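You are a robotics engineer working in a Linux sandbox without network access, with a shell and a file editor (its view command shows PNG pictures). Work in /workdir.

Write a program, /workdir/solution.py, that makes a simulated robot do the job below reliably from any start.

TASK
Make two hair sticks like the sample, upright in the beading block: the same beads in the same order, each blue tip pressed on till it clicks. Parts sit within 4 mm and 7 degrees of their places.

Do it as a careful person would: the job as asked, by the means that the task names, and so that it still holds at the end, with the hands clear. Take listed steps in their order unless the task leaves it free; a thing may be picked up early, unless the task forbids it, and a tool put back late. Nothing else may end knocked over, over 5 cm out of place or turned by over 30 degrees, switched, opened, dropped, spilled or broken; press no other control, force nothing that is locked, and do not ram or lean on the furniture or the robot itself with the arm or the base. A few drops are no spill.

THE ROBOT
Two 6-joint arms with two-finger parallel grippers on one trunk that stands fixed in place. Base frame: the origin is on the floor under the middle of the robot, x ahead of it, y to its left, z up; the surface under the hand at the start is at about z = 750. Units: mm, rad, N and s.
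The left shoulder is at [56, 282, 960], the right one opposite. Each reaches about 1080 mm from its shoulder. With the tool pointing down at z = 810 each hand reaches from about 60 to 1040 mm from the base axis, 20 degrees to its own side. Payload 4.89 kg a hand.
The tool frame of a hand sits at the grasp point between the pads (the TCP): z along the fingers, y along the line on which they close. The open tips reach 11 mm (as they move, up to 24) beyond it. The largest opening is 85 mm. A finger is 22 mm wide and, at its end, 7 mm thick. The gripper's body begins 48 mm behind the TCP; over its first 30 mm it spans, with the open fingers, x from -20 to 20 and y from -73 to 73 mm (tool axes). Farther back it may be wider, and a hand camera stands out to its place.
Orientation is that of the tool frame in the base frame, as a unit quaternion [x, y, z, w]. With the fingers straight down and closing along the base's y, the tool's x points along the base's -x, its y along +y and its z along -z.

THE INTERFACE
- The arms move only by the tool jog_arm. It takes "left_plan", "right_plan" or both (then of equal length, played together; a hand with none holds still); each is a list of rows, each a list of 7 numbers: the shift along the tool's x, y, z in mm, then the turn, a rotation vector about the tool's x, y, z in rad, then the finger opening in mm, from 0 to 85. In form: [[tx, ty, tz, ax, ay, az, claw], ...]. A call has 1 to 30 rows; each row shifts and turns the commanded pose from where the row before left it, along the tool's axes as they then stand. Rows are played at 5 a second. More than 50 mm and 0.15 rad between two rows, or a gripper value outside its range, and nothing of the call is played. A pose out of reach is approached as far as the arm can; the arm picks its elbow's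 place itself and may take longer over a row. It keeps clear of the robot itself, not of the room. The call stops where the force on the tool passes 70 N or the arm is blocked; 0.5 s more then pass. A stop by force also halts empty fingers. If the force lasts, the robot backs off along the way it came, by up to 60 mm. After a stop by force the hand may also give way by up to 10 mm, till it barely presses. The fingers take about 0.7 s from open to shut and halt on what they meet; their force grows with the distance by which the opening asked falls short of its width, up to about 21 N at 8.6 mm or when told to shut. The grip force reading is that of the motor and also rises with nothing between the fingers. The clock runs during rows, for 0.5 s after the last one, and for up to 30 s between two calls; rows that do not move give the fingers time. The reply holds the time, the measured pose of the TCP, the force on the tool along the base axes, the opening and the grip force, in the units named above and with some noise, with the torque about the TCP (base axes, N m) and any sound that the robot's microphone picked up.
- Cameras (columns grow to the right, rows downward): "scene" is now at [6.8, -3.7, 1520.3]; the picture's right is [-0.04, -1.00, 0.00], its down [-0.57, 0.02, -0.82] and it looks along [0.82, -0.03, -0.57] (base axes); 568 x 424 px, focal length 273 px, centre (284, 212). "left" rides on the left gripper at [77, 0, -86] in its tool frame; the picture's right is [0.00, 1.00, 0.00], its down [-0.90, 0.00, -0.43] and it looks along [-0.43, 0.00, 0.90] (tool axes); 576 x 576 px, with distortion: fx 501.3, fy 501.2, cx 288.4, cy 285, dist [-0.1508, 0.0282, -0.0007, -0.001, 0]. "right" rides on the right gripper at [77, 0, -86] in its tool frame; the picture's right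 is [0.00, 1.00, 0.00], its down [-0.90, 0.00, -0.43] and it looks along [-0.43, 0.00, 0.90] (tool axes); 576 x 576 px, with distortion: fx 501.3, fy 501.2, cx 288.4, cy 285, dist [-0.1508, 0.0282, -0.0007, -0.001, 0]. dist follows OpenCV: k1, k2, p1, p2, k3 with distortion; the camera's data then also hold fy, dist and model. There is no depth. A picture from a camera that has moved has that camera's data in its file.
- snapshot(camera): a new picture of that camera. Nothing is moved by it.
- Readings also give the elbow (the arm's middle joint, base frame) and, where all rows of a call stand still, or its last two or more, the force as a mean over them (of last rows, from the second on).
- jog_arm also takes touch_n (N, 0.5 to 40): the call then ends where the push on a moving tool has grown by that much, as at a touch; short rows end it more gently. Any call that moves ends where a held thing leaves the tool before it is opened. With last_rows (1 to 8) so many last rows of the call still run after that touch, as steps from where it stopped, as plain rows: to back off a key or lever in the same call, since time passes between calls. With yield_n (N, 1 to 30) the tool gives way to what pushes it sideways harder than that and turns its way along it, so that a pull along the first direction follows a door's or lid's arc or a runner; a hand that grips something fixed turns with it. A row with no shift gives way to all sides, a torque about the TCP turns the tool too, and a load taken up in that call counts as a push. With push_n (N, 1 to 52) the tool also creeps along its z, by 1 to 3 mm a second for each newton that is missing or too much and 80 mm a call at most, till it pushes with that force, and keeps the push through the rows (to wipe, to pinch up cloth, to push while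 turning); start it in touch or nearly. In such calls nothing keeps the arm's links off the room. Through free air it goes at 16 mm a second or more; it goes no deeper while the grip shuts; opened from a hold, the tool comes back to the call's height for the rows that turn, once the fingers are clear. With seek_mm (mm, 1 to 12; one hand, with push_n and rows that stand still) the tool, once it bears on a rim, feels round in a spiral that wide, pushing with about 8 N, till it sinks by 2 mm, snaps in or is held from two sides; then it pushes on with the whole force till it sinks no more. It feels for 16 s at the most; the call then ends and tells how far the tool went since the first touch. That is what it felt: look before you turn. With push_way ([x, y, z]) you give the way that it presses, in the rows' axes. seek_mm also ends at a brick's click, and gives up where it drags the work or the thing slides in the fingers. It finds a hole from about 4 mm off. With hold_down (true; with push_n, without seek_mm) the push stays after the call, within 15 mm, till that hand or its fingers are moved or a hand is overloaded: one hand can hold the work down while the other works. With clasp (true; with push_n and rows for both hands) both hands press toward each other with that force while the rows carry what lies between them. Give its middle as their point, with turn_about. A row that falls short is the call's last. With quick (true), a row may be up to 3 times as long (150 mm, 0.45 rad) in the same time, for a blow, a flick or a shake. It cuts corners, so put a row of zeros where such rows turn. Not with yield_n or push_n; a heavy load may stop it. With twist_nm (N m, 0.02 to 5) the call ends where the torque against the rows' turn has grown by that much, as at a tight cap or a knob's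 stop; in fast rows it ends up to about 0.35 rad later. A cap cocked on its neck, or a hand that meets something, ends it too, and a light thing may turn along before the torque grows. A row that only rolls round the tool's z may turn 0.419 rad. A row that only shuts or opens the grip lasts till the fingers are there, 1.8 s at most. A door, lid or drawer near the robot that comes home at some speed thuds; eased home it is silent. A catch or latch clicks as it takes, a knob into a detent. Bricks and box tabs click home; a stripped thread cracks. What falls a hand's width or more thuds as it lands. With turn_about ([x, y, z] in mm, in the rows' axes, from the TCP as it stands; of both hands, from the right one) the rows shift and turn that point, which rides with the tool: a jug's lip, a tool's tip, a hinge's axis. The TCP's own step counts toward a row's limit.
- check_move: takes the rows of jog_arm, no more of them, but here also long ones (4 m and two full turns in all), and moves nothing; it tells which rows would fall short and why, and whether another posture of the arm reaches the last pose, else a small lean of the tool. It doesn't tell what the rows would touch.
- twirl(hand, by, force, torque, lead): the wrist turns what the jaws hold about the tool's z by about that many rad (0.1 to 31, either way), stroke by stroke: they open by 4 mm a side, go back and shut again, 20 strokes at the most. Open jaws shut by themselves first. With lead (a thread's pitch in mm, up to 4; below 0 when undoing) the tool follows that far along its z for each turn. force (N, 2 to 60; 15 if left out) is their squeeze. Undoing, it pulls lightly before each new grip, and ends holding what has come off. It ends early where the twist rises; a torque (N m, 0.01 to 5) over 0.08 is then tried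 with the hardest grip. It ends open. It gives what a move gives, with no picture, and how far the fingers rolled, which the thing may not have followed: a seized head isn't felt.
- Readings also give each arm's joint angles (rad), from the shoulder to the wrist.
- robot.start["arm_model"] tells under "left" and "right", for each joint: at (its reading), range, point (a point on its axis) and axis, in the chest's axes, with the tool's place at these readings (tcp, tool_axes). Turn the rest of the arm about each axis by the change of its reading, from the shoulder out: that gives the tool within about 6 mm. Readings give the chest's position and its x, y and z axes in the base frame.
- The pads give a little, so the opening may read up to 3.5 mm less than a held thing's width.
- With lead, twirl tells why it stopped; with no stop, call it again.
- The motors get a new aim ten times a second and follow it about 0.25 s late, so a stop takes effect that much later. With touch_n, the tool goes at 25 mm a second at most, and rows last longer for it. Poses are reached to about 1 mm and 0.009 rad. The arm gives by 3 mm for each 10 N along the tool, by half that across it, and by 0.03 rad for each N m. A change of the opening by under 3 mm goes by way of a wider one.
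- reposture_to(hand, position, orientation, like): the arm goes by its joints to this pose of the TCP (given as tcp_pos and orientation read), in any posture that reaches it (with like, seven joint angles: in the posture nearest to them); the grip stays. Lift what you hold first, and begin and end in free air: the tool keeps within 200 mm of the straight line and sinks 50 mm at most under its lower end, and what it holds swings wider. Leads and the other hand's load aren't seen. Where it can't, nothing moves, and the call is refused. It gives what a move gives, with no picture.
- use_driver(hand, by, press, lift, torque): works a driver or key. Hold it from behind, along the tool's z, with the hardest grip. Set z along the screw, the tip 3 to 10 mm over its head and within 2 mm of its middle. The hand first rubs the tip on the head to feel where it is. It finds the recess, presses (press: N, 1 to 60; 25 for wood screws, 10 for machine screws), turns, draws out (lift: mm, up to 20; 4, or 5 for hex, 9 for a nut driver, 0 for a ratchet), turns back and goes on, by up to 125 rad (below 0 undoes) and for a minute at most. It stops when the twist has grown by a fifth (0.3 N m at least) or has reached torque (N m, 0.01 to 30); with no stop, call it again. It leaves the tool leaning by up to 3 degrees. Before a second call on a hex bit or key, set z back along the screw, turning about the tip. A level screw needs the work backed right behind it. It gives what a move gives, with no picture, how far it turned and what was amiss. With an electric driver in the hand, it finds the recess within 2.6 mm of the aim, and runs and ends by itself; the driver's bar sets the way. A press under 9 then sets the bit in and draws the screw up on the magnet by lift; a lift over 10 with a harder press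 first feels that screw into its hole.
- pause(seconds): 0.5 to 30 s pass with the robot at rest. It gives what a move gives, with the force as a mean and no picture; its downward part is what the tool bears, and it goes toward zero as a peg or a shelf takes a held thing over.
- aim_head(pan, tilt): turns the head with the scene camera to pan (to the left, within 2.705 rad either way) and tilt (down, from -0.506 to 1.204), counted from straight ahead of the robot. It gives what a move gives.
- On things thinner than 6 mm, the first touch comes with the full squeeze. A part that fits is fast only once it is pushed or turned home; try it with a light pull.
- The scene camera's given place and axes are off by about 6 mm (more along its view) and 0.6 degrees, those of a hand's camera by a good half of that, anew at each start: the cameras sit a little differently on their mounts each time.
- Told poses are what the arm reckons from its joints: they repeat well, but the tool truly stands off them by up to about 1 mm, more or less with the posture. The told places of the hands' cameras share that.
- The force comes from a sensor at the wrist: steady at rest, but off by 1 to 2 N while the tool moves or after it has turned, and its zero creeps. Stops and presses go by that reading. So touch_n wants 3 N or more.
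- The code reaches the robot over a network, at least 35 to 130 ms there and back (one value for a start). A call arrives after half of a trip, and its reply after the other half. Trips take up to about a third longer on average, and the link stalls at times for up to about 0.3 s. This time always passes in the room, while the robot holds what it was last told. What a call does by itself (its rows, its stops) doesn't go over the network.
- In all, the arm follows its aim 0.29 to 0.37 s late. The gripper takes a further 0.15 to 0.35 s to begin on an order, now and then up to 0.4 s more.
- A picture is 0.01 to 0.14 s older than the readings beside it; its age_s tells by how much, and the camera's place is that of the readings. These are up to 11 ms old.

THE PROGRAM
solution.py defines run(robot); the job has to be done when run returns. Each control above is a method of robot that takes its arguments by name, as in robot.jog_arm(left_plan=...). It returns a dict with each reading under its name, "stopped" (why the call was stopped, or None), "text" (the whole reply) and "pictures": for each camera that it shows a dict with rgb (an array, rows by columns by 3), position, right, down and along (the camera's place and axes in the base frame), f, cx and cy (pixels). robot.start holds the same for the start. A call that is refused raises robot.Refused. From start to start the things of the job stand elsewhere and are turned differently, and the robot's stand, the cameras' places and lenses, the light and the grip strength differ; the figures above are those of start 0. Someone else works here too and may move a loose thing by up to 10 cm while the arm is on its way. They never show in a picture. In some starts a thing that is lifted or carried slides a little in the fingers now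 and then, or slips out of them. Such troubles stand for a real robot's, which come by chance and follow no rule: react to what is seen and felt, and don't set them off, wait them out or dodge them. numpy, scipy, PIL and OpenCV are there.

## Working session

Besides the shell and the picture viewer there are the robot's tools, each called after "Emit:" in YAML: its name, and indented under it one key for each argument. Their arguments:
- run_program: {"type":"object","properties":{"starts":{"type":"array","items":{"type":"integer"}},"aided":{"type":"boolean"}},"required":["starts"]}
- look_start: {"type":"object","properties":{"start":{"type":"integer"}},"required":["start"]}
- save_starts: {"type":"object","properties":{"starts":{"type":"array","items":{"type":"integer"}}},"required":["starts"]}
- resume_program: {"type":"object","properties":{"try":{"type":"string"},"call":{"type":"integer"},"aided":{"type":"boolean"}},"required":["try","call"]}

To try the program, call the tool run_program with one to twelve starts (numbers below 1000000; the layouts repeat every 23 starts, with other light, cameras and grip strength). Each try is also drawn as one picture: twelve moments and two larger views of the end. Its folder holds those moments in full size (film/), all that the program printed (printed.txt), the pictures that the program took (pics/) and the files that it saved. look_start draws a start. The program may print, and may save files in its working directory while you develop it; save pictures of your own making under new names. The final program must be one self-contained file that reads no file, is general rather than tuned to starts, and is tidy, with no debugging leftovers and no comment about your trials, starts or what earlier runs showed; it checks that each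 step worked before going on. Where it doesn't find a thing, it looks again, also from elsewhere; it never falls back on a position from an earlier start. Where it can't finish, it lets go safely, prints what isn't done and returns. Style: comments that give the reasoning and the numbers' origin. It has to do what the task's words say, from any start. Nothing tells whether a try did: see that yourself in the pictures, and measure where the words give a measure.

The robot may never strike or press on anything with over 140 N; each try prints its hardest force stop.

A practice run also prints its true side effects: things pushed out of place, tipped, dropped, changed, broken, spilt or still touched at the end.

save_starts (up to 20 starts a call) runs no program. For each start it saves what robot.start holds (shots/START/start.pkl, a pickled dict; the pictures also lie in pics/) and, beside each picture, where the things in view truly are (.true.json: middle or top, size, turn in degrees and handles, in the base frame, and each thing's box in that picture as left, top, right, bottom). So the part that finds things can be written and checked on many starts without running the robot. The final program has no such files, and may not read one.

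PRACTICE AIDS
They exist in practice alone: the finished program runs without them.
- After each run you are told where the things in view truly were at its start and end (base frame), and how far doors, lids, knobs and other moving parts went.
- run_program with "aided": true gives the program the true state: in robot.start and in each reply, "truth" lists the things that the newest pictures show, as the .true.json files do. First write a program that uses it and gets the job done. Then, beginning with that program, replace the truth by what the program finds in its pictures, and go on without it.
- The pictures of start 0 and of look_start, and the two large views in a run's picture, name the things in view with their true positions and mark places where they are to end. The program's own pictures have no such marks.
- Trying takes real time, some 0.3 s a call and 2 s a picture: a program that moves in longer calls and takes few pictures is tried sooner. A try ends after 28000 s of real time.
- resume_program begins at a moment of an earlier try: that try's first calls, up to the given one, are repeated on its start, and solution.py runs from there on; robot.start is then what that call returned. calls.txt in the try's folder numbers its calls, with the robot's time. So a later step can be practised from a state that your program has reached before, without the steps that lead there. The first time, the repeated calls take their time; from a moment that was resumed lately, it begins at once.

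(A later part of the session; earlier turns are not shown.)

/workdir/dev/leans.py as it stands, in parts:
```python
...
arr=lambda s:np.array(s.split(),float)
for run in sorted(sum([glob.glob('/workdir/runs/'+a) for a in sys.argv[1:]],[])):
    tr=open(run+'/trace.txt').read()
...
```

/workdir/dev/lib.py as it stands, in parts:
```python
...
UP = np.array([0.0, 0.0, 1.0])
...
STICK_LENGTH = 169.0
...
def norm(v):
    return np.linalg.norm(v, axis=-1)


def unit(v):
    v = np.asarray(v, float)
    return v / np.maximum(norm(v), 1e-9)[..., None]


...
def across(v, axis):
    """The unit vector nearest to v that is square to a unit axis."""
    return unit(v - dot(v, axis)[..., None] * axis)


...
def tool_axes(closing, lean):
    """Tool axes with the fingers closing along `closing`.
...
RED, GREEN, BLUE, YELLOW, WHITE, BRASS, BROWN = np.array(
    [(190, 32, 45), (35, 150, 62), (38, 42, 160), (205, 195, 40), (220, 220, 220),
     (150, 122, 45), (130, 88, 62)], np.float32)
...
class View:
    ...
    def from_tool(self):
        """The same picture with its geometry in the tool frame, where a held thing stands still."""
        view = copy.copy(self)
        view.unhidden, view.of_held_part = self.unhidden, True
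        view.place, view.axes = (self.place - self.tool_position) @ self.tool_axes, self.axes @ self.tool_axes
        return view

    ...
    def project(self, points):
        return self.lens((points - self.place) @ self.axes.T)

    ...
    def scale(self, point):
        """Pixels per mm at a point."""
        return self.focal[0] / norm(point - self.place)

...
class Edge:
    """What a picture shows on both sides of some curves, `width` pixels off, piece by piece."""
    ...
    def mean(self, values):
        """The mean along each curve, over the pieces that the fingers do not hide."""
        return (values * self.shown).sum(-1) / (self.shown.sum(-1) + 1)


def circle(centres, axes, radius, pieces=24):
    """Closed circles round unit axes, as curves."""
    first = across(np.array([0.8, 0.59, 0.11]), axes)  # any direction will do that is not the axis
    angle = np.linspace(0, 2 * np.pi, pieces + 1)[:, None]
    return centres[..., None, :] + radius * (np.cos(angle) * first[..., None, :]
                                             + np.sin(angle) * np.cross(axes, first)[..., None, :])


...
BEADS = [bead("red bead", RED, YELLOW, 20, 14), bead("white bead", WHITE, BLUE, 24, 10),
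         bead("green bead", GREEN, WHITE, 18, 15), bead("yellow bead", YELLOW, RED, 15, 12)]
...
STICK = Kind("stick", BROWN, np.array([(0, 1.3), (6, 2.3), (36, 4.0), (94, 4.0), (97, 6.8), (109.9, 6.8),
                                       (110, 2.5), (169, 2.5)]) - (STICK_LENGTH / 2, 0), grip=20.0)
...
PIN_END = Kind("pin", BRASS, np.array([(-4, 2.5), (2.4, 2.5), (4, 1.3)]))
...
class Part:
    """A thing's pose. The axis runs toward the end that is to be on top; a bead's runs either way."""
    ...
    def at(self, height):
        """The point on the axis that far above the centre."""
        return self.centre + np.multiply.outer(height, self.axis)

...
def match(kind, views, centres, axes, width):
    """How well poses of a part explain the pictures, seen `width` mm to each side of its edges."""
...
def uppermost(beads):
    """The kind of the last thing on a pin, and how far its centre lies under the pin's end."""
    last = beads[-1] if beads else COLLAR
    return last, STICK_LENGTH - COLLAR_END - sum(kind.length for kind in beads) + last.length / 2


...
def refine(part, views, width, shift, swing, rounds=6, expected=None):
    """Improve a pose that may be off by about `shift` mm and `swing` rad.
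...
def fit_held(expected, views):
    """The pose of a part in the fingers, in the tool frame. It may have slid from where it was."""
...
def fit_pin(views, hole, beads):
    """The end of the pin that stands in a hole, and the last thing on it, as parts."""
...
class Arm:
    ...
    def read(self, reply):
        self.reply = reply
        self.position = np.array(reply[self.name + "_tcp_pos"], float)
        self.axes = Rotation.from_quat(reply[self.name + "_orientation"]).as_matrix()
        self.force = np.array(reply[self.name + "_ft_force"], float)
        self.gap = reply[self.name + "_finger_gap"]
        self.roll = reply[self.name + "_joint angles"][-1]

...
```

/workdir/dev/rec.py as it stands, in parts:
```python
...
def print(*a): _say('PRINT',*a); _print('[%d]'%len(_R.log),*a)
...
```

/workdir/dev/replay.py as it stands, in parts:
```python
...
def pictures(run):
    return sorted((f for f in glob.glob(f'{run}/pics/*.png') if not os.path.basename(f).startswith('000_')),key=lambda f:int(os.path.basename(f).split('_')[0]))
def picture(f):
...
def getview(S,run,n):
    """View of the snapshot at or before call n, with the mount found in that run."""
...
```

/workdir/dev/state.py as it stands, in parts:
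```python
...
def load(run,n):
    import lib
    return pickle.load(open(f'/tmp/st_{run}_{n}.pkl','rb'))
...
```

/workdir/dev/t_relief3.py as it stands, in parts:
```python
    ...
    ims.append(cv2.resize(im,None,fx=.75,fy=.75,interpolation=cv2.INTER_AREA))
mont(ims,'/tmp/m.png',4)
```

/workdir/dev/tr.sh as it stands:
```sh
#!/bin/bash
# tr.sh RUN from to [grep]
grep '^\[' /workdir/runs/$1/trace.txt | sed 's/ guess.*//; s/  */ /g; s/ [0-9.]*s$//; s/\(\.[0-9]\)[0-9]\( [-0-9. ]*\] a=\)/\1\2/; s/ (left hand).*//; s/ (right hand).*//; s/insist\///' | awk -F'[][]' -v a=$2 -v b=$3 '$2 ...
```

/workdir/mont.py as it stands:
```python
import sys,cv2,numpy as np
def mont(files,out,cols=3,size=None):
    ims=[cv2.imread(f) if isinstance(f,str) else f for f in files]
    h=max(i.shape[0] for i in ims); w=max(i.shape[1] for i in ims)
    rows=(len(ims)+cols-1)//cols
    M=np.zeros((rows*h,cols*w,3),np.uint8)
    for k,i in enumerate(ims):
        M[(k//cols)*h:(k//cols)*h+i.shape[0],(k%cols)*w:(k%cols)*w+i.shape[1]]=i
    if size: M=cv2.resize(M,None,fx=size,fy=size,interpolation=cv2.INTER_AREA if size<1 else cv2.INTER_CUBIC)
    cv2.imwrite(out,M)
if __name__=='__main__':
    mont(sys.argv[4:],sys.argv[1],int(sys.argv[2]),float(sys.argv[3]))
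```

```bash
cd /workdir; ls runs/018_start115/film; cat > dev/ends.py <<'E'
# ends.py GLOB : the program's own last picture of each try (the inspection of the second stick)
import sys,glob,cv2
sys.path.insert(0,'/workdir')
from mont import mont
ims=[]
for run in sorted(glob.glob('/workdir/runs/'+sys.argv[1])):
    f=sorted(glob.glob(run+'/pics/*.png'),key=lambda f:int(f.split('/')[-1].split('_')[0]))[-2]
    im=cv2.resize(cv2.imread(f)[60:476,60:516],None,fx=.72,fy=.72,interpolation=cv2.INTER_AREA); cv2.putText(im,run.split('/')[-1],(3,14),0,.5,(0,255,255)); ims.append(im)
mont(ims,'/tmp/m.png',4)
E
python3 dev/ends.py '018_*'
```

```text
00_0s.png
01_39s.png
02_88s.png
03_127s.png
04_193s.png
05_286s.png
06_400s.png
07_565s.png
08_774s.png
09_908s.png
10_1068s.png
11_1195s.png
```

View /tmp/m.png

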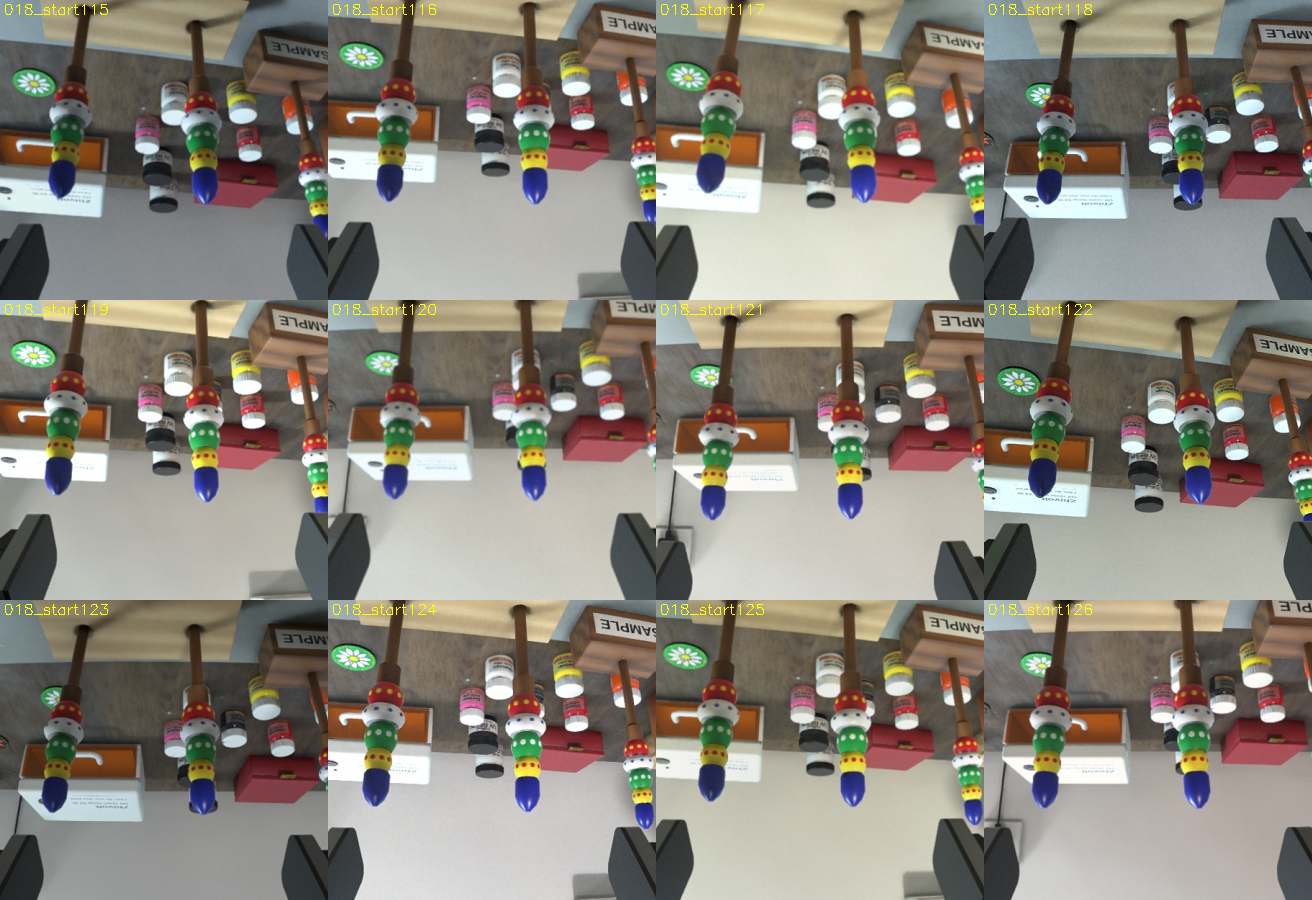

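```bash
cd /workdir; cat dev/crops.py; python3 dev/crops.py 018_start115:178 018_start115:181 018_start115:184 018_start115:187 018_start115:193 018_start115:196 018_start115:202 018_start115:234; python3 dev/show.py 018_start115 176 189 | cut -c1-130
```

```text
import sys; sys.path.insert(0,'/workdir/dev'); sys.path.insert(0,'/workdir')
from replay import *
import lib as S
from mont import mont
ims=[]
for a in sys.argv[1:]:
    run,n=a.split(':'); v=getview(S,glob.glob('/workdir/runs/'+run)[0],int(n)); im=(255*(v.rgb.clip(0,255)/255)**.7).astype(np.uint8)[290:460,188:388,::-1]; im=cv2.resize(im,None,fx=2,fy=2); cv2.putText(im,a,(3,14),0,.5,(0,255,255)); ims.append(im)
mont(ims,'/tmp/m.png',4)
176 snap left
177 360 line_up/travel l 3 [831.0, 132.9, 941.5] F [-0.9, 1.7, -1.8] gap 13.1  
178 snap left
179 362 line_up/line l 3 [816.5, 100.3, 940.8] F [-0.1, 1.9, -1.4] gap 13.1  
180 364 line_up/line l 3 [816.7, 100.7, 932.3] F [-0.4, 0.2, -0.2] gap 13.1  
181 snap left
182 365 line_up/line l 1 [819.0, 97.8, 940.9] F [0.0, -0.3, -0.4] gap 13.1  
183 366 line_up/line l 3 [818.7, 97.5, 932.6] F [0.4, 0.4, 0.2] gap 13.1  
184 snap left
185 368 line_up/line l 1 [817.4, 98.3, 941.1] F [0.0, -0.1, -0.3] gap 13.1  
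186 369 line_up/line l 3 [817.3, 98.6, 933.3] F [0.2, 0.4, 0.2] gap 13.1  
187 snap left
188 372 lower/line l 14 [817.3, 98.3, 927.4] F [0.5, -1.2, 0.9] gap 13.1 stopped in row 9 (left hand): the force on the tool chang
189 374 put_in_place/line l 2 [817.1, 100.0, 944.9] F [0.4, -0.4, -0.7] gap 13.1  
```

View /tmp/m.png

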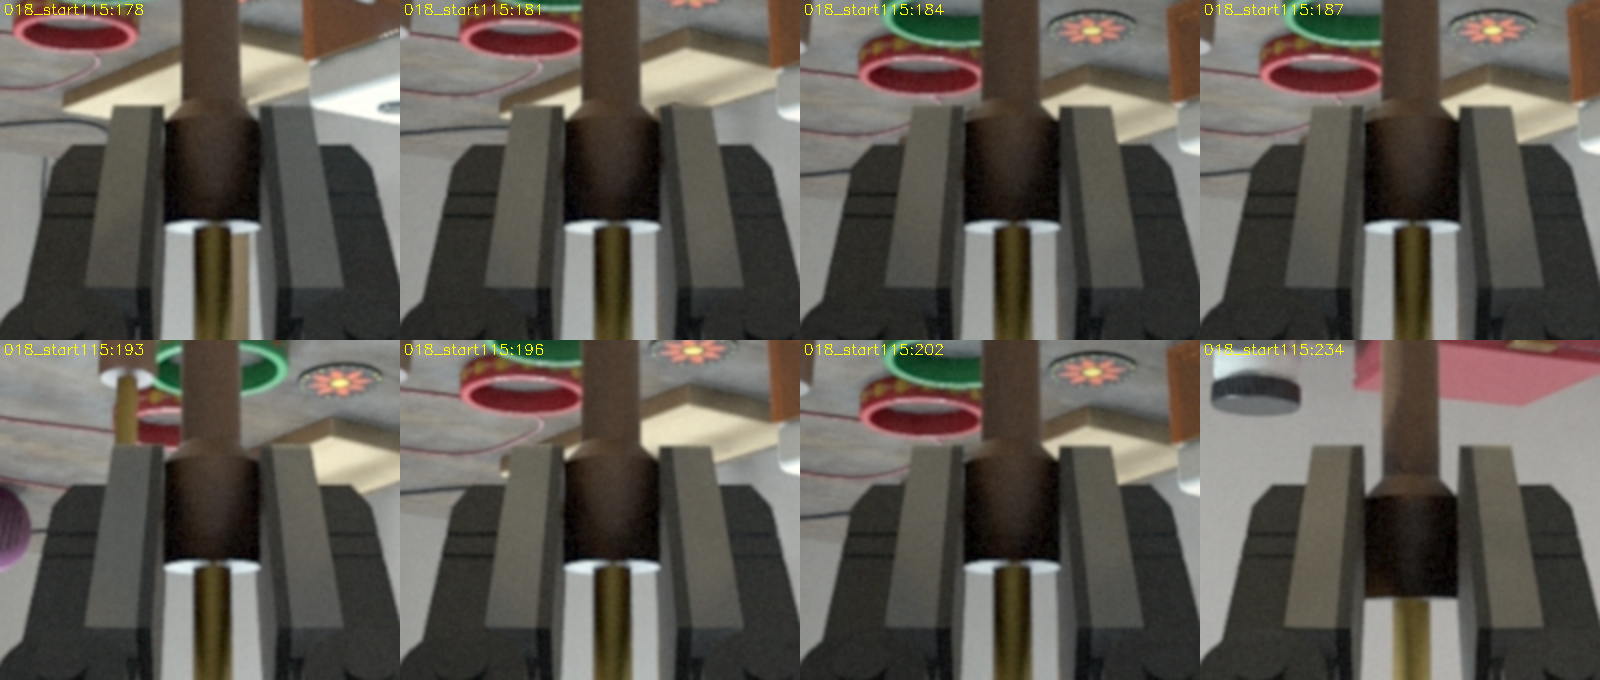

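```bash
cd /workdir; cat > /tmp/a.py <<'E'
import sys; sys.path.insert(0,'/workdir/dev'); sys.path.insert(0,'/workdir')
from replay import *
import lib as S
from lib import *
from mont import mont
ims=[]; e=Part(STICK,np.array([14.4,-.1,32.8]),unit([-.69,0.01,-.72]))
for n in (176,178,181,184,187,193,196,202):
    v=getview(S,'/workdir/runs/018_start115',n); e=fit_held(e,[v]); t=v.from_tool()
    im=(255*(v.rgb.clip(0,255)/255)**.7).astype(np.uint8)[10:110,238:338,::-1]; im=cv2.resize(im,None,fx=3,fy=3)
    px=(t.project(e.at(-STICK_LENGTH/2))-(238,10)+.5)*3; cv2.circle(im,tuple(px.astype(int)),2,(0,255,0)); cv2.putText(im,str(n),(3,14),0,.5,(0,255,255)); ims.append(im)
    print(n,e.centre.round(1),e.axis.round(3),round(e.clarity,2),e.at(-STICK_LENGTH/2).round(1))
mont(ims,'/tmp/m.png',4)
E
python3 /tmp/a.py
```

```text
176 [15.4  0.  34.3] [-0.68  0.01 -0.73] 1.69 [72.9 -0.7 96.3]
178 [15.3 -0.  34.5] [-0.68  0.01 -0.73] 1.82 [72.8 -0.7 96.4]
181 [15.2 -0.  34.6] [-0.66  0.01 -0.75] 1.52 [71.  -0.6 98. ]
184 [15.1  0.  34.8] [-0.65  0.01 -0.76] 1.41 [70.1 -0.5 99. ]
187 [15.   0.  35.1] [-0.65  0.01 -0.76] 1.36 [69.5 -0.5 99.6]
193 [15.1  0.1 35. ] [-0.68  0.01 -0.73] 1.59 [72.7 -0.5 96.8]
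196 [15.   0.1 35. ] [-0.66  0.01 -0.75] 1.57 [70.9 -0.4 98.4]
202 [15.   0.1 35.1] [-0.65  0.   -0.76] 1.3 [69.6 -0.3 99.5]
```

View /tmp/m.png

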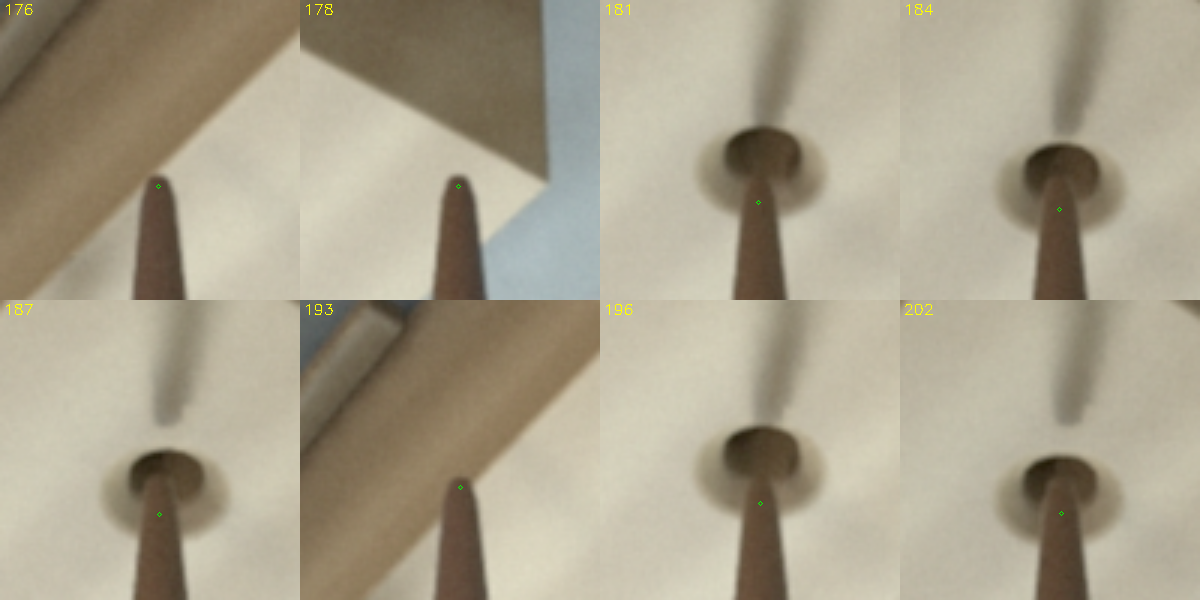

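```bash
cd /workdir; W=150 dev/tr.sh 018_start123 165 190 | sed 's/ERR.*//'; echo;  W=150 dev/tr.sh 018_start123 566 617; echo; W=150 dev/tr.sh 018_start126 492 523; python3 dev/show.py 018_start123 585 594 | cut -c1-110;  python3 dev/show.py 018_start126 510 518 | cut -c1-110
```

```text
[168] examine red bead c=[ 907.9 -165.09 765. ] a=[0. 0. 1.] cl=2.22 cr=0.89
[168] plan_grasp right p=[ 906.65 -168.12 785.46] z=[ 0.18 0.4 -0.9 ] y=[ 0.92 -0.4 0. ] open=32.0 final=True held=[-6. 0. 19.84] [ 0.44 0. -0.9 ]
[171] refind red bead c=[ 907.6 -165.28 765. ] a=[0. 0. 1.] cl=2.66 cr=0.92
[176] PRINT Trying again: the fingers closed to 0.0 mm, which is not the red bead.
[183] examine red bead c=[689.6 195.84 765. ] a=[0. 0. 1.] cl=2.10 cr=0.89
[183] plan_grasp left p=[687.33 198.22 785.46] z=[ 0.3 -0.32 -0.9 ] y=[-0.72 -0.69 0. ] open=32.0 final=True held=[-6. -0. 19.84] [ 0.44 0. -0.9 ]
[186] refind red bead c=[689.5 196.09 765. ] a=[0. 0. 1.] cl=2.58 cr=0.81
[189] pick gap=18.5 held=[-5.82 0. 19.85]

[566] examine blue tip c=[ 688.7 -163.6 764.64] a=[-0.76 0.56 -0.33] cl=2.08 cr=0.98
[566] plan_grasp right p=[ 682.48 -158.92 783.68] z=[ 0.58 -0.43 -0.69] y=[0.6 0.8 0. ] open=25.91794871794872 final=True held=[ 8.24 -0. 18.87] [ 0.8
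[569] refind blue tip c=[ 688.9 -163.84 764.64] a=[-0.76 0.56 -0.33] cl=2.06 cr=0.61
[572] pick gap=14.1 held=[ 8.25 0. 19.06]
[574] fit_held blue tip c=[ 7.5 0.02 18.19] a=[ 0.89 0.01 -0.46] cl=2.04 cr=0.00
[579] fit_pin (pin c=[827.1 40.3 931.75] a=[0.02 0. 1. ] cl=1.91 cr=0.00; yellow bead c=[827.5 39.88 921.93] a=[0.02 0. 1. ] cl=3.09 cr=0.00)
[579] sight_mouth [827.18 40.33 935.75]
[579] fit_held blue tip c=[ 7.2 -0.11 15.61] a=[ 0.93 0.03 -0.36] cl=1.88 cr=0.00
[582] fit_held blue tip c=[ 7.3 0.0 15.35] a=[ 0.94 0.03 -0.35] cl=1.97 cr=0.00
[582] line_up ([827.18 40.33 935.75]; 11.00)
[583] lower -1.36 F=[-0.1 0. -0.2] stopped=None
[593] press_home False
[594] PRINT Trying again: the blue tip did not go in place.
[595] fit_held blue tip c=[ 6.8 -0.06 14.53] a=[ 0.94 0.03 -0.34] cl=2.13 cr=0.00
[601] set_down None
[608] examine blue tip c=[687.8 -68.61 764.81] a=[-0.77 -0.64 -0.06] cl=2.02 cr=0.94
[608] plan_grasp right p=[681.86 -73.55 784.58] z=[ 0.55 0.46 -0.69] y=[-0.64 0.77 0. ] open=25.91794871794872 final=True held=[ 8.84 -0. 19.3 ] [ 0.7
[611] refind blue tip c=[688.1 -68.59 764.81] a=[-0.77 -0.64 -0.06] cl=2.21 cr=0.71
[614] pick gap=14.1 held=[ 8.79 0. 19.06]
[616] fit_held blue tip c=[ 8.2 -0.1 17.81] a=[ 0.76 -0.01 -0.65] cl=1.39 cr=0.00
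[617] STOPPED make_sticks/add/put_in_place/line_up/travel/play stopped in row 20
[617] line_up SETBACK the right arm did not arrive: stopped in row 20
[617] PRINT Trying again: the right arm did not arrive: stopped in row 20

[494] fit_pin (pin c=[879.6 89.61 929.56] a=[0.03 0.01 1. ] cl=1.39 cr=0.00; yellow bead c=[878.26 90.08 919.47] a=[0.03 0.01 1. ] cl=2.83 cr=0.00)
[494] sight_mouth [879.79 89.63 933.56]
[494] fit_held blue tip c=[-5.7 0.15 17. ] a=[ 0.44 0.01 -0.9 ] cl=2.21 cr=0.00
[497] fit_held blue tip c=[-5.6 0.24 17. ] a=[ 0.44 0.01 -0.9 ] cl=2.14 cr=0.00
[497] line_up ([879.79 89.63 933.56]; 11.00)
[498] lower -1.20 F=[ 0.3 -0.5 0.3] stopped=None
[517] press_home False
[518] PRINT Trying again: the blue tip did not go in place.
[522] fit_pin (pin c=[873.7 88.67 930.66] a=[-0.02 -0. 1. ] cl=1.51 cr=0.00; yellow bead c=[872.49 88.81 920.32] a=[-0.02 -0. 1. ] cl=2.98 cr=0.00)
[522] sight_mouth [873.7 88.67 934.66]
[522] fit_held blue tip c=[-2.3 0.0 11.97] a=[-0.14 -0.04 -0.99] cl=0.99 cr=0.00
[522] line_up SETBACK the blue tip has turned too far in the fingers
[522] PRINT Trying again: the blue tip has turned too far in the fingers.
[523] fit_held blue tip c=[-1.4 -0.03 11.03] a=[-0.14 -0.03 -0.99] cl=2.13 cr=0.00
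585 1078 press_home/line r 2 [813.3, 49.9, 942.8] F [-0.3, 0.0, 2.7] gap 13.6  
586 1079 press_home/line r 2 [813.5, 50.2, 942.4] F [-0.4, 0.1, 4.8] gap 13.6  
587 1080 press_home/line r 2 [813.2, 50.9, 941.8] F [-0.1, 0.1, 6.7] gap 13.6  
588 1081 press_home/line r 2 [813.5, 50.4, 941.5] F [-0.2, 0.0, 8.6] gap 13.6  
589 1082 press_home/line r 2 [813.8, 50.8, 941.3] F [-0.4, 0.1, 10.3] gap 13.6  
590 1083 press_home/line r 2 [813.3, 50.2, 941.1] F [-0.3, -0.1, 12.1] gap 13.6  
591 1084 press_home/line r 2 [813.7, 50.6, 940.9] F [-0.2, 0.0, 14.0] gap 13.6  
592 1086 press_home/line r 2 [813.3, 49.8, 940.5] F [-0.1, 0.3, 17.7] gap 13.6  
593 1087 press_home/line r 1 [814.0, 49.6, 941.6] F [-0.4, 0.3, 2.2] gap 13.6  
594 1088 put_in_place/line r 2 [814.1, 49.8, 957.5] F [0.0, -0.2, -0.6] gap 13.6  
510 935 press_home/line r 2 [878.2, 90.2, 948.9] F [0.6, -0.4, 7.7] gap 13.3  
511 936 press_home/line r 2 [878.7, 89.9, 943.5] F [1.3, -0.6, 2.9] gap 13.3  
512 937 press_home/line r 2 [878.8, 89.9, 943.1] F [1.4, -0.4, 4.8] gap 13.3  
513 938 press_home/line r 2 [878.7, 89.9, 942.0] F [1.5, -0.2, 5.0] gap 13.3  
514 939 press_home/line r 2 [879.1, 89.7, 940.8] F [1.2, -0.7, 5.1] gap 13.3  
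515 940 press_home/line r 2 [879.3, 89.7, 939.6] F [1.6, -0.8, 5.8] gap 13.3  
516 941 press_home/line r 2 [879.1, 89.6, 934.8] F [0.6, 0.1, -0.1] gap 13.3  
517 942 press_home/line r 1 [880.3, 88.8, 934.5] F [0.3, -0.1, -0.4] gap 13.3  
518 944 put_in_place/line r 5 [878.5, 89.6, 974.7] F [0.4, 0.1, -0.8] gap 13.3  
```

```bash
cd /workdir; cat > dev/mouths.py <<'E'
# mouths.py RUN:N:x,y,z ... : crops with a point marked
import sys; sys.path.insert(0,'/workdir/dev'); sys.path.insert(0,'/workdir')
from replay import *
import lib as S
from mont import mont
ims=[]
for a in sys.argv[1:]:
    run,ns,p=a.split(':'); p=np.array(p.split(','),float)
    for n in ns.split(','):
        v=getview(S,glob.glob('/workdir/runs/'+run)[0],int(n)); c=v.project(p); x,y=np.clip(c.astype(int)-65,0,446)
        im=(255*(v.rgb.clip(0,255)/255)**.7).astype(np.uint8)[y:y+130,x:x+130,::-1]; im=cv2.resize(im,None,fx=2.5,fy=2.5); cv2.circle(im,tuple(((c-(x,y)+.5)*2.5).astype(int)),3,(255,0,255)); cv2.putText(im,run[4:]+':'+n,(3,14),0,.5,(0,255,255)); ims.append(im)
mont(ims,'/tmp/m.png',4)
E
python3 dev/mouths.py 018_start123:577,579,582,595:827.18,40.33,935.75 018_start126:492,494,497,523:879.79,89.63,933.56; python3 dev/show.py 018_start126 498 510 | cut -c1-110; python3 dev/show.py 018_start123 171 175 | cut -c1-110;  W=100 dev/tr.sh 018_start123 340 400 'examine'
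```

```text
498 922 lower/line r 3 [878.0, 89.8, 962.0] F [0.3, -0.5, 0.3] gap 13.6  
499 923 press_home/line r 2 [877.8, 89.9, 961.6] F [-0.1, -0.2, 2.9] gap 13.3  
500 924 press_home/line r 2 [877.5, 90.3, 961.0] F [0.0, -0.2, 4.0] gap 13.3  
501 925 press_home/line r 2 [877.3, 90.5, 960.8] F [-0.1, -0.4, 5.9] gap 13.3  
502 926 press_home/line r 2 [878.1, 90.1, 960.2] F [0.4, -0.2, 6.1] gap 13.3  
503 927 press_home/line r 2 [878.4, 90.4, 959.3] F [0.0, -0.1, 7.9] gap 13.3  
504 928 press_home/line r 2 [877.6, 90.2, 958.5] F [0.4, 0.2, 8.1] gap 13.3  
505 929 press_home/line r 2 [877.6, 90.1, 954.7] F [0.1, 0.0, 5.9] gap 13.3  
506 930 press_home/line r 2 [878.0, 89.7, 954.4] F [0.0, 0.0, 7.6] gap 13.3  
507 931 press_home/line r 2 [877.8, 89.9, 952.7] F [0.2, 0.0, 6.0] gap 13.3  
508 932 press_home/line r 2 [877.7, 90.2, 951.6] F [0.6, 0.0, 7.1] gap 13.3  
509 934 press_home/line r 2 [878.1, 90.2, 950.1] F [0.8, -0.4, 7.6] gap 13.3  
510 935 press_home/line r 2 [878.2, 90.2, 948.9] F [0.6, -0.4, 7.7] gap 13.3  
171 snap right
172 334 take_hold/line r 8 [906.7, -168.3, 790.3] F [0.1, 0.1, 0.2] gap 31.9  
173 336 take_hold/line r 5 [906.8, -168.2, 785.2] F [-0.4, -0.2, -0.3] gap 31.9  
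174 338 set_claw/settle r 2 [906.8, -168.2, 785.2] F [-0.2, -0.2, -0.2] gap 0.0  
175 340 set_claw/settle r 2 [906.8, -168.2, 785.2] F [0.1, 0.0, -0.4] gap 31.9  
[371] examine None
[385] examine None
```

View /tmp/m.png

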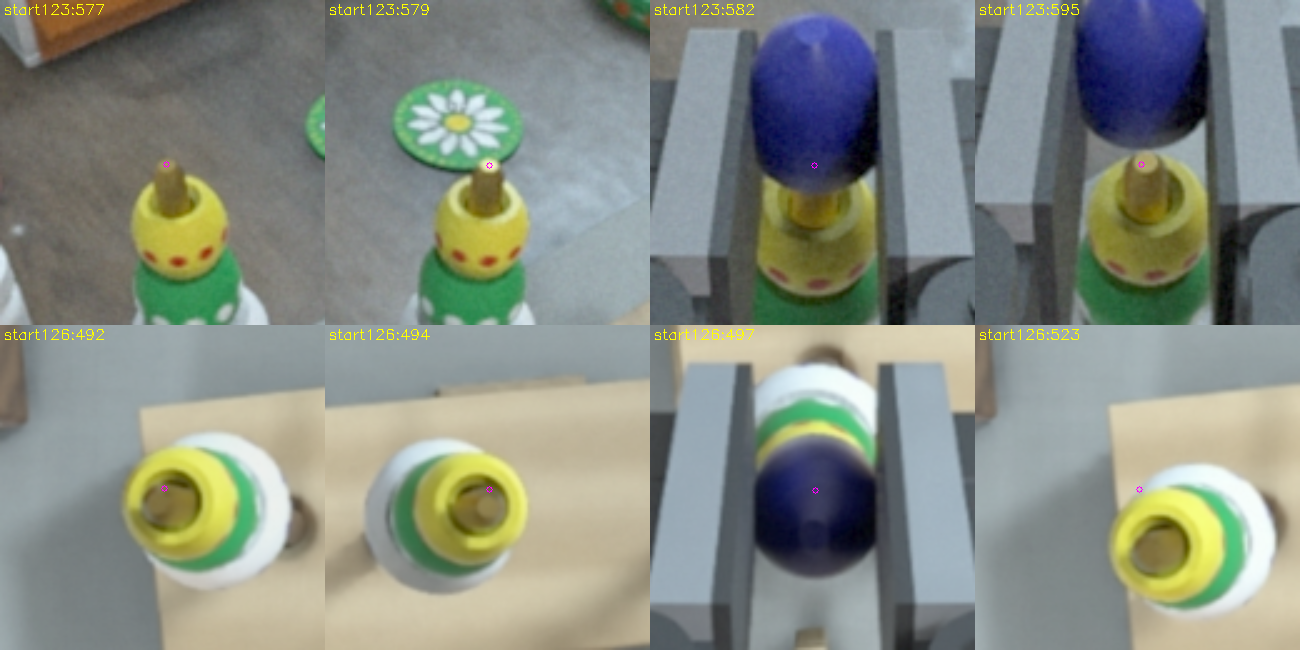

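```bash
cd /workdir; cat > dev/pins.py <<'E'
import glob,re,sys,numpy as np,pickle
rows=[]
for run in sorted(sum([glob.glob('/workdir/runs/'+a) for a in sys.argv[1:]],[])):
    L=open(run+'/trace.txt').read().splitlines()
    for a,b,c in zip(L,L[1:],L[2:]):
        if 'fit_pin' in a and 'sight_mouth' in b and 'fit_held' in c:
            v=[np.array(x.split(),float) for x in re.findall(r' [ca]=\[([^\]]*)\]',a)]; cl=re.findall(r'cl=([-\d.]+)',a)
            ha=np.array(re.findall(r' a=\[([^\]]*)\]',c)[0].split(),float)
            d=v[2]-v[0]; d-=d@v[1]*v[1]/(v[1]@v[1])
            rows.append((run[-12:],a.split()[0],re.search(r'; (\w+)',a)[1],np.hypot(*d[:2]),float(cl[0]),v[0][2]+4,np.degrees(np.arctan2(ha[0],-ha[2]))))
for k in 'collar red white green yellow'.split():
    r=np.array([x[3:] for x in rows if x[2]==k]); print(k,len(r),'off',np.percentile(r[:,0],[50,90,100]).round(2),'cl',np.percentile(r[:,1],[0,10,50]).round(2),'z',np.percentile(r[:,2],[0,50,100]).round(1))
for x in sorted(rows,key=lambda x:-x[3])[:14]: print(x[:3],np.round(x[3:],2))
E
python3 dev/pins.py '01[5678]_*'
```

```text
collar 87 off [0.39 0.64 0.97] cl [1.15 1.45 1.66] z [932.4 934.3 935.4]
red 84 off [0.49 0.85 1.24] cl [1.63 1.79 2.04] z [931.8 934.1 935.4]
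white 83 off [0.57 0.78 1.1 ] cl [2.02 2.22 2.38] z [931.8 934.2 935.8]
green 82 off [0.45 0.71 0.95] cl [1.53 1.7  1.88] z [932.2 934.1 936. ]
yellow 85 off [0.74 1.56 1.99] cl [1.15 1.44 1.61] z [932.  935.  938.7]
('018_start115', '[394]', 'yellow') [  1.99   1.44 936.22  26.05]
('018_start120', '[352]', 'yellow') [  1.98   1.53 936.97  25.54]
('/017_start93', '[512]', 'yellow') [  1.94   1.62 937.31  26.05]
('/016_start22', '[322]', 'yellow') [  1.89   1.35 931.96  25.54]
('s/015_start5', '[381]', 'yellow') [  1.75   1.66 937.2   26.82]
('/016_start15', '[322]', 'yellow') [  1.72   1.35 932.7   26.05]
('/016_start16', '[356]', 'yellow') [  1.64   1.55 936.49  26.05]
('018_start125', '[376]', 'yellow') [  1.58   1.54 936.62  26.82]
('018_start120', '[539]', 'yellow') [  1.57   1.59 934.3   26.05]
('/017_start95', '[753]', 'yellow') [  1.53   1.6  934.12  26.57]
('/016_start17', '[340]', 'yellow') [  1.53   1.15 937.19  26.05]
('/015_start11', '[536]', 'yellow') [  1.51   1.59 934.52  26.05]
('/017_start98', '[343]', 'yellow') [  1.51   1.67 934.74  26.82]
('018_start126', '[522]', 'yellow') [  1.5    1.51 934.66  -8.05]
```

```bash
cd /workdir; cat > dev/pinset.py <<'E'
# pinset.py : collect the two lookout views of each tip delivery
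import sys; sys.path.insert(0,'/workdir/dev'); sys.path.insert(0,'/workdir')
from replay import *
import lib as S
cases=[]
for run in sorted(sum([glob.glob('/workdir/runs/'+a) for a in sys.argv[1:]],[])):
    L=open(run+'/trace.txt').read().splitlines(); holes=None
    hs=[np.array(re.search(r'sight_mouth \[([^\]]*)\]',l)[1].split(),float) for l in L if 'sight_mouth [' in l]; hs=[h for h in hs if h[2]<900]
    for a,b,c in zip(L,L[1:],L[2:]):
        if 'fit_pin' in a and 'sight_mouth' in b and 'fit_held blue' in c:
            n=int(a.split()[0][1:-1]); m=np.array(re.search(r'sight_mouth \[([^\]]*)\]',b)[1].split(),float)
            v2=getview(S,run,n); v1=getview(S,run,n-1); ha=np.array(re.findall(r' a=\[([^\]]*)\]',c)[0].split(),float)
            t=v2.truth or []; t=t.get('things') if isinstance(t,dict) else t
            t={y['name']:np.array(y['centre']) for y in t if 'centre' in y and np.hypot(*(y['centre']-m)[:2])<12}
            for v in (v1,v2): v.rgb=v.rgb.clip(0,255).astype(np.uint8); v.truth=None
            cases.append((run.split('/')[-1],n,[v1,v2],min(hs,key=lambda h:np.hypot(*(h-m)[:2])),m,np.degrees(np.arctan2(ha[0],-ha[2])),t))
pickle.dump(cases,open('/tmp/pins.pkl','wb')); print(len(cases),cases[0][3:])
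E
python3 dev/pinset.py '01[5678]_*'; cat > /tmp/a.py <<'E'
import sys,pickle; sys.path.insert(0,'/workdir/dev'); sys.path.insert(0,'/workdir')
from lib import *
from mont import mont
C=pickle.load(open('/tmp/pins.pkl','rb')); rows=[]; ims=[]
for run,n,vs,hole,m,lean,t in C:
    pin,last=fit_pin(vs,hole,BEADS); e=pin.at(4); b=last.at(14)
    tr=t['small bead']+14*pin.axis if 'small bead' in t else np.full(3,np.nan)
    fw=across(vs[0].tool_axes[:,2],UP); F=np.array([fw,np.cross(UP,fw),UP])
    rows.append([lean,*F@(e-tr),*F@(b-tr),*F@(e-b)])
    if norm((e-b)[:2])>1.55 and len(ims)<16:
        for v in vs:
            x,y=np.clip(v.project(b).astype(int)-35,0,506); im=cv2.resize((255*(v.rgb/255)**.7).astype(np.uint8)[y:y+70,x:x+70,::-1],None,fx=3,fy=3)
            for p,c in ((e,(255,0,255)),(b,(0,255,0))): cv2.circle(im,tuple(((v.project(p)-(x,y)+.5)*3).astype(int)),2,c)
            ims.append(im)
    for v in vs: v.blurred={}
mont(ims[:12],'/tmp/m.png',6); r=np.array(rows); np.set_printoptions(precision=2,suppress=True,linewidth=150)
for lo,hi in ((0,33),(33,45),(45,80)):
    s=r[(r[:,0]>lo)&(r[:,0]<hi)]; print(len(s),np.nanmean(s,0),'\n  ',np.nanstd(s,0))
E
python3 /tmp/a.py
```

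```text
85 (array([873.91,  10.28, 810.  ]), array([876.68,  10.46, 932.77]), np.float64(24.77514056883192), {'disc bead': array([876.,  13., 895.]), 'round bead': array([876.,  13., 907.]), 'small bead': array([876.,  12., 921.]), 'hair stick': array([876.,  11., 850.])})
60 [26.08  0.5  -0.09 -0.   -0.14 -0.05 -0.19  0.66 -0.08  0.2 ] 
   [0.62 0.83 0.82 1.56 0.56 0.58 1.37 0.66 0.63 0.43]
14 [41.49 -0.07  0.24  0.3  -0.12  0.1   0.07  0.04  0.22  0.25] 
   [2.21 0.31 0.47 0.55 0.27 0.48 0.48 0.18 0.19 0.16]
10 [55.58 -0.48 -0.23  0.13 -0.5  -0.03 -0.09 -0.06 -0.05  0.13] 
   [7.49 0.39 0.48 0.76 0.23 0.4  0.84 0.3  0.23 0.22]
```

View /tmp/m.png

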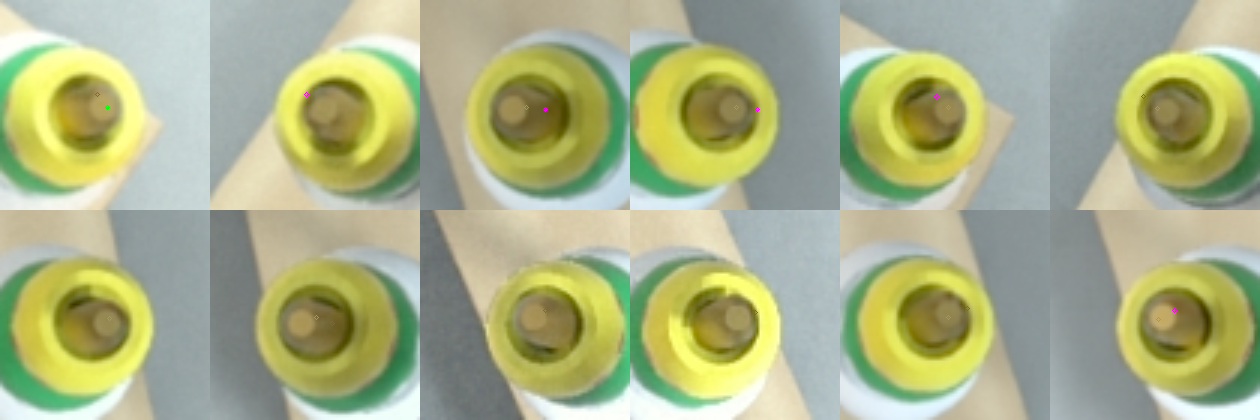

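```bash
cd /workdir; cat > dev/t_pins.py <<'E'
import sys,pickle; sys.path.insert(0,'/workdir/dev'); sys.path.insert(0,'/workdir')
import lib
from lib import *
from mont import mont
C=pickle.load(open('/tmp/pins.pkl','rb')); np.set_printoptions(precision=2,suppress=True,linewidth=150)
def variant(wb,wp,fore,wf):
    def match_stick(views, ends, axes, width, length, beads):
        last, depth = uppermost(beads)
        total = wb*match(last, views, ends - depth * axes, axes, max(width, 0.6 * bool(beads)))
        total = total + wp*match(PIN_END, views, ends - PIN_END.length / 2 * axes, axes, width)
        depths = np.linspace(2, length - 1, 24)
        radii = np.interp(STICK_LENGTH / 2 - depths, *STICK.profile.T)[:, None]
        spine = ends[:, None] - depths[:, None] * axes[:, None]
        for view, side in itertools.product(views, (1, -1)):
            cr=np.cross(axes, unit(ends - view.place)); aside = side * unit(cr)[:, None]
            edge = Edge(view, spine + radii * aside, max(width * view.scale(ends[0]), 0.8))
            step = edge.step(BRASS)
            total += edge.mean(edge.strength + side * step) / (2 * len(views))*(np.minimum(norm(cr)*length/fore,1) if fore else 1)
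            if wf:
                edge=Edge(view,circle(ends,axes,1.3,16),max(width * view.scale(ends[0]), 0.8)); total+=wf*edge.mean(edge.strength)/(2*len(views))
        return total / 2.5
    lib.match_stick=match_stick
def test(show=False):
    rows=[]; ims=[]
    for run,n,vs,hole,m,lean,t in C:
        pin,last=lib.fit_pin(vs,hole,BEADS); e=pin.at(4); b=refine(last,vs,.4,.5,0).at(14)
        tr=t['small bead']+14*pin.axis if 'small bead' in t else np.full(3,np.nan)
        fw=across(vs[0].tool_axes[:,2],UP); F=np.array([fw,np.cross(UP,fw),UP])
        rows.append([lean,pin.clarity,*F@(e-tr),*F@(e-b)]); v=vs[0]
        x,y=np.clip(v.project(b).astype(int)-25,0,526); im=cv2.resize((255*(v.rgb/255)**.7).astype(np.uint8)[y:y+50,x:x+50,::-1],None,fx=3,fy=3)
        for p,c in ((m,(255,0,255)),(e,(0,255,0))): cv2.circle(im,tuple(((v.project(p)-(x,y)+.5)*3).astype(int)),2,c)
        ims.append((norm((e-m)[:2])+2*norm((e-b)[:2]),im))
        for v in vs: v.blurred={}
    if show: mont([i for _,i in sorted(ims,key=lambda x:-x[0])[:24]],'/tmp/m.png',8)
    r=np.array(rows)
    for lo,hi in ((0,33),(33,80)):
        s=r[(r[:,0]>lo)&(r[:,0]<hi)][:,1:]; print('  ',len(s),np.nanmean(s,0),np.nanstd(s,0),'max',norm(s[:,4:6]).max().round(2),np.nanmax(norm(s[:,1:3])).round(2),s[:,0].min().round(2))
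if __name__=='__main__':
    for a in sys.argv[1:]:
        print(a)
        if a!='lib': variant(*eval(a))
        test(True)
E
python3 dev/t_pins.py .5,1,10,0 1,1,10,0 > /tmp/o1 & python3 dev/t_pins.py .5,1,10,1 1,1,10,1; wait; cat /tmp/o1
```

```text
.5,1,10,1
   60 [ 1.53  0.1  -0.09  0.52  0.26 -0.04  0.24] [0.15 0.79 0.65 0.95 0.54 0.31 1.  ] max 1.85 2.23 1.08
   24 [ 1.95 -0.12  0.02  0.14  0.02  0.06  0.06] [0.25 0.42 0.51 0.52 0.34 0.26 0.4 ] max 0.72 1.15 1.49
1,1,10,1
   60 [ 2.23 -0.15 -0.08  0.56  0.01 -0.03  0.37] [0.17 0.58 0.62 0.75 0.22 0.17 0.55] max 0.52 2.19 1.66
   24 [ 2.63 -0.16  0.02  0.15  0.01  0.04  0.08] [0.25 0.39 0.49 0.54 0.28 0.23 0.34] max 0.58 1.09 2.11
.5,1,10,0
   60 [ 1.18  0.11 -0.1   0.31  0.25 -0.09  0.06] [0.09 0.73 0.64 1.07 0.5  0.25 0.99] max 1.41 2.18 0.92
   24 [ 1.44 -0.21  0.05  0.03 -0.03  0.08 -0.04] [0.15 0.39 0.52 0.59 0.3  0.24 0.35] max 0.64 1.2 1.11
1,1,10,0
   60 [ 1.89 -0.12 -0.07  0.59  0.04 -0.03  0.39] [0.12 0.56 0.6  0.83 0.18 0.11 0.46] max 0.57 2.11 1.53
   24 [ 2.12 -0.23  0.05  0.05 -0.03  0.05  0.03] [0.16 0.36 0.5  0.59 0.24 0.2  0.33] max 0.52 1.13 1.73
```

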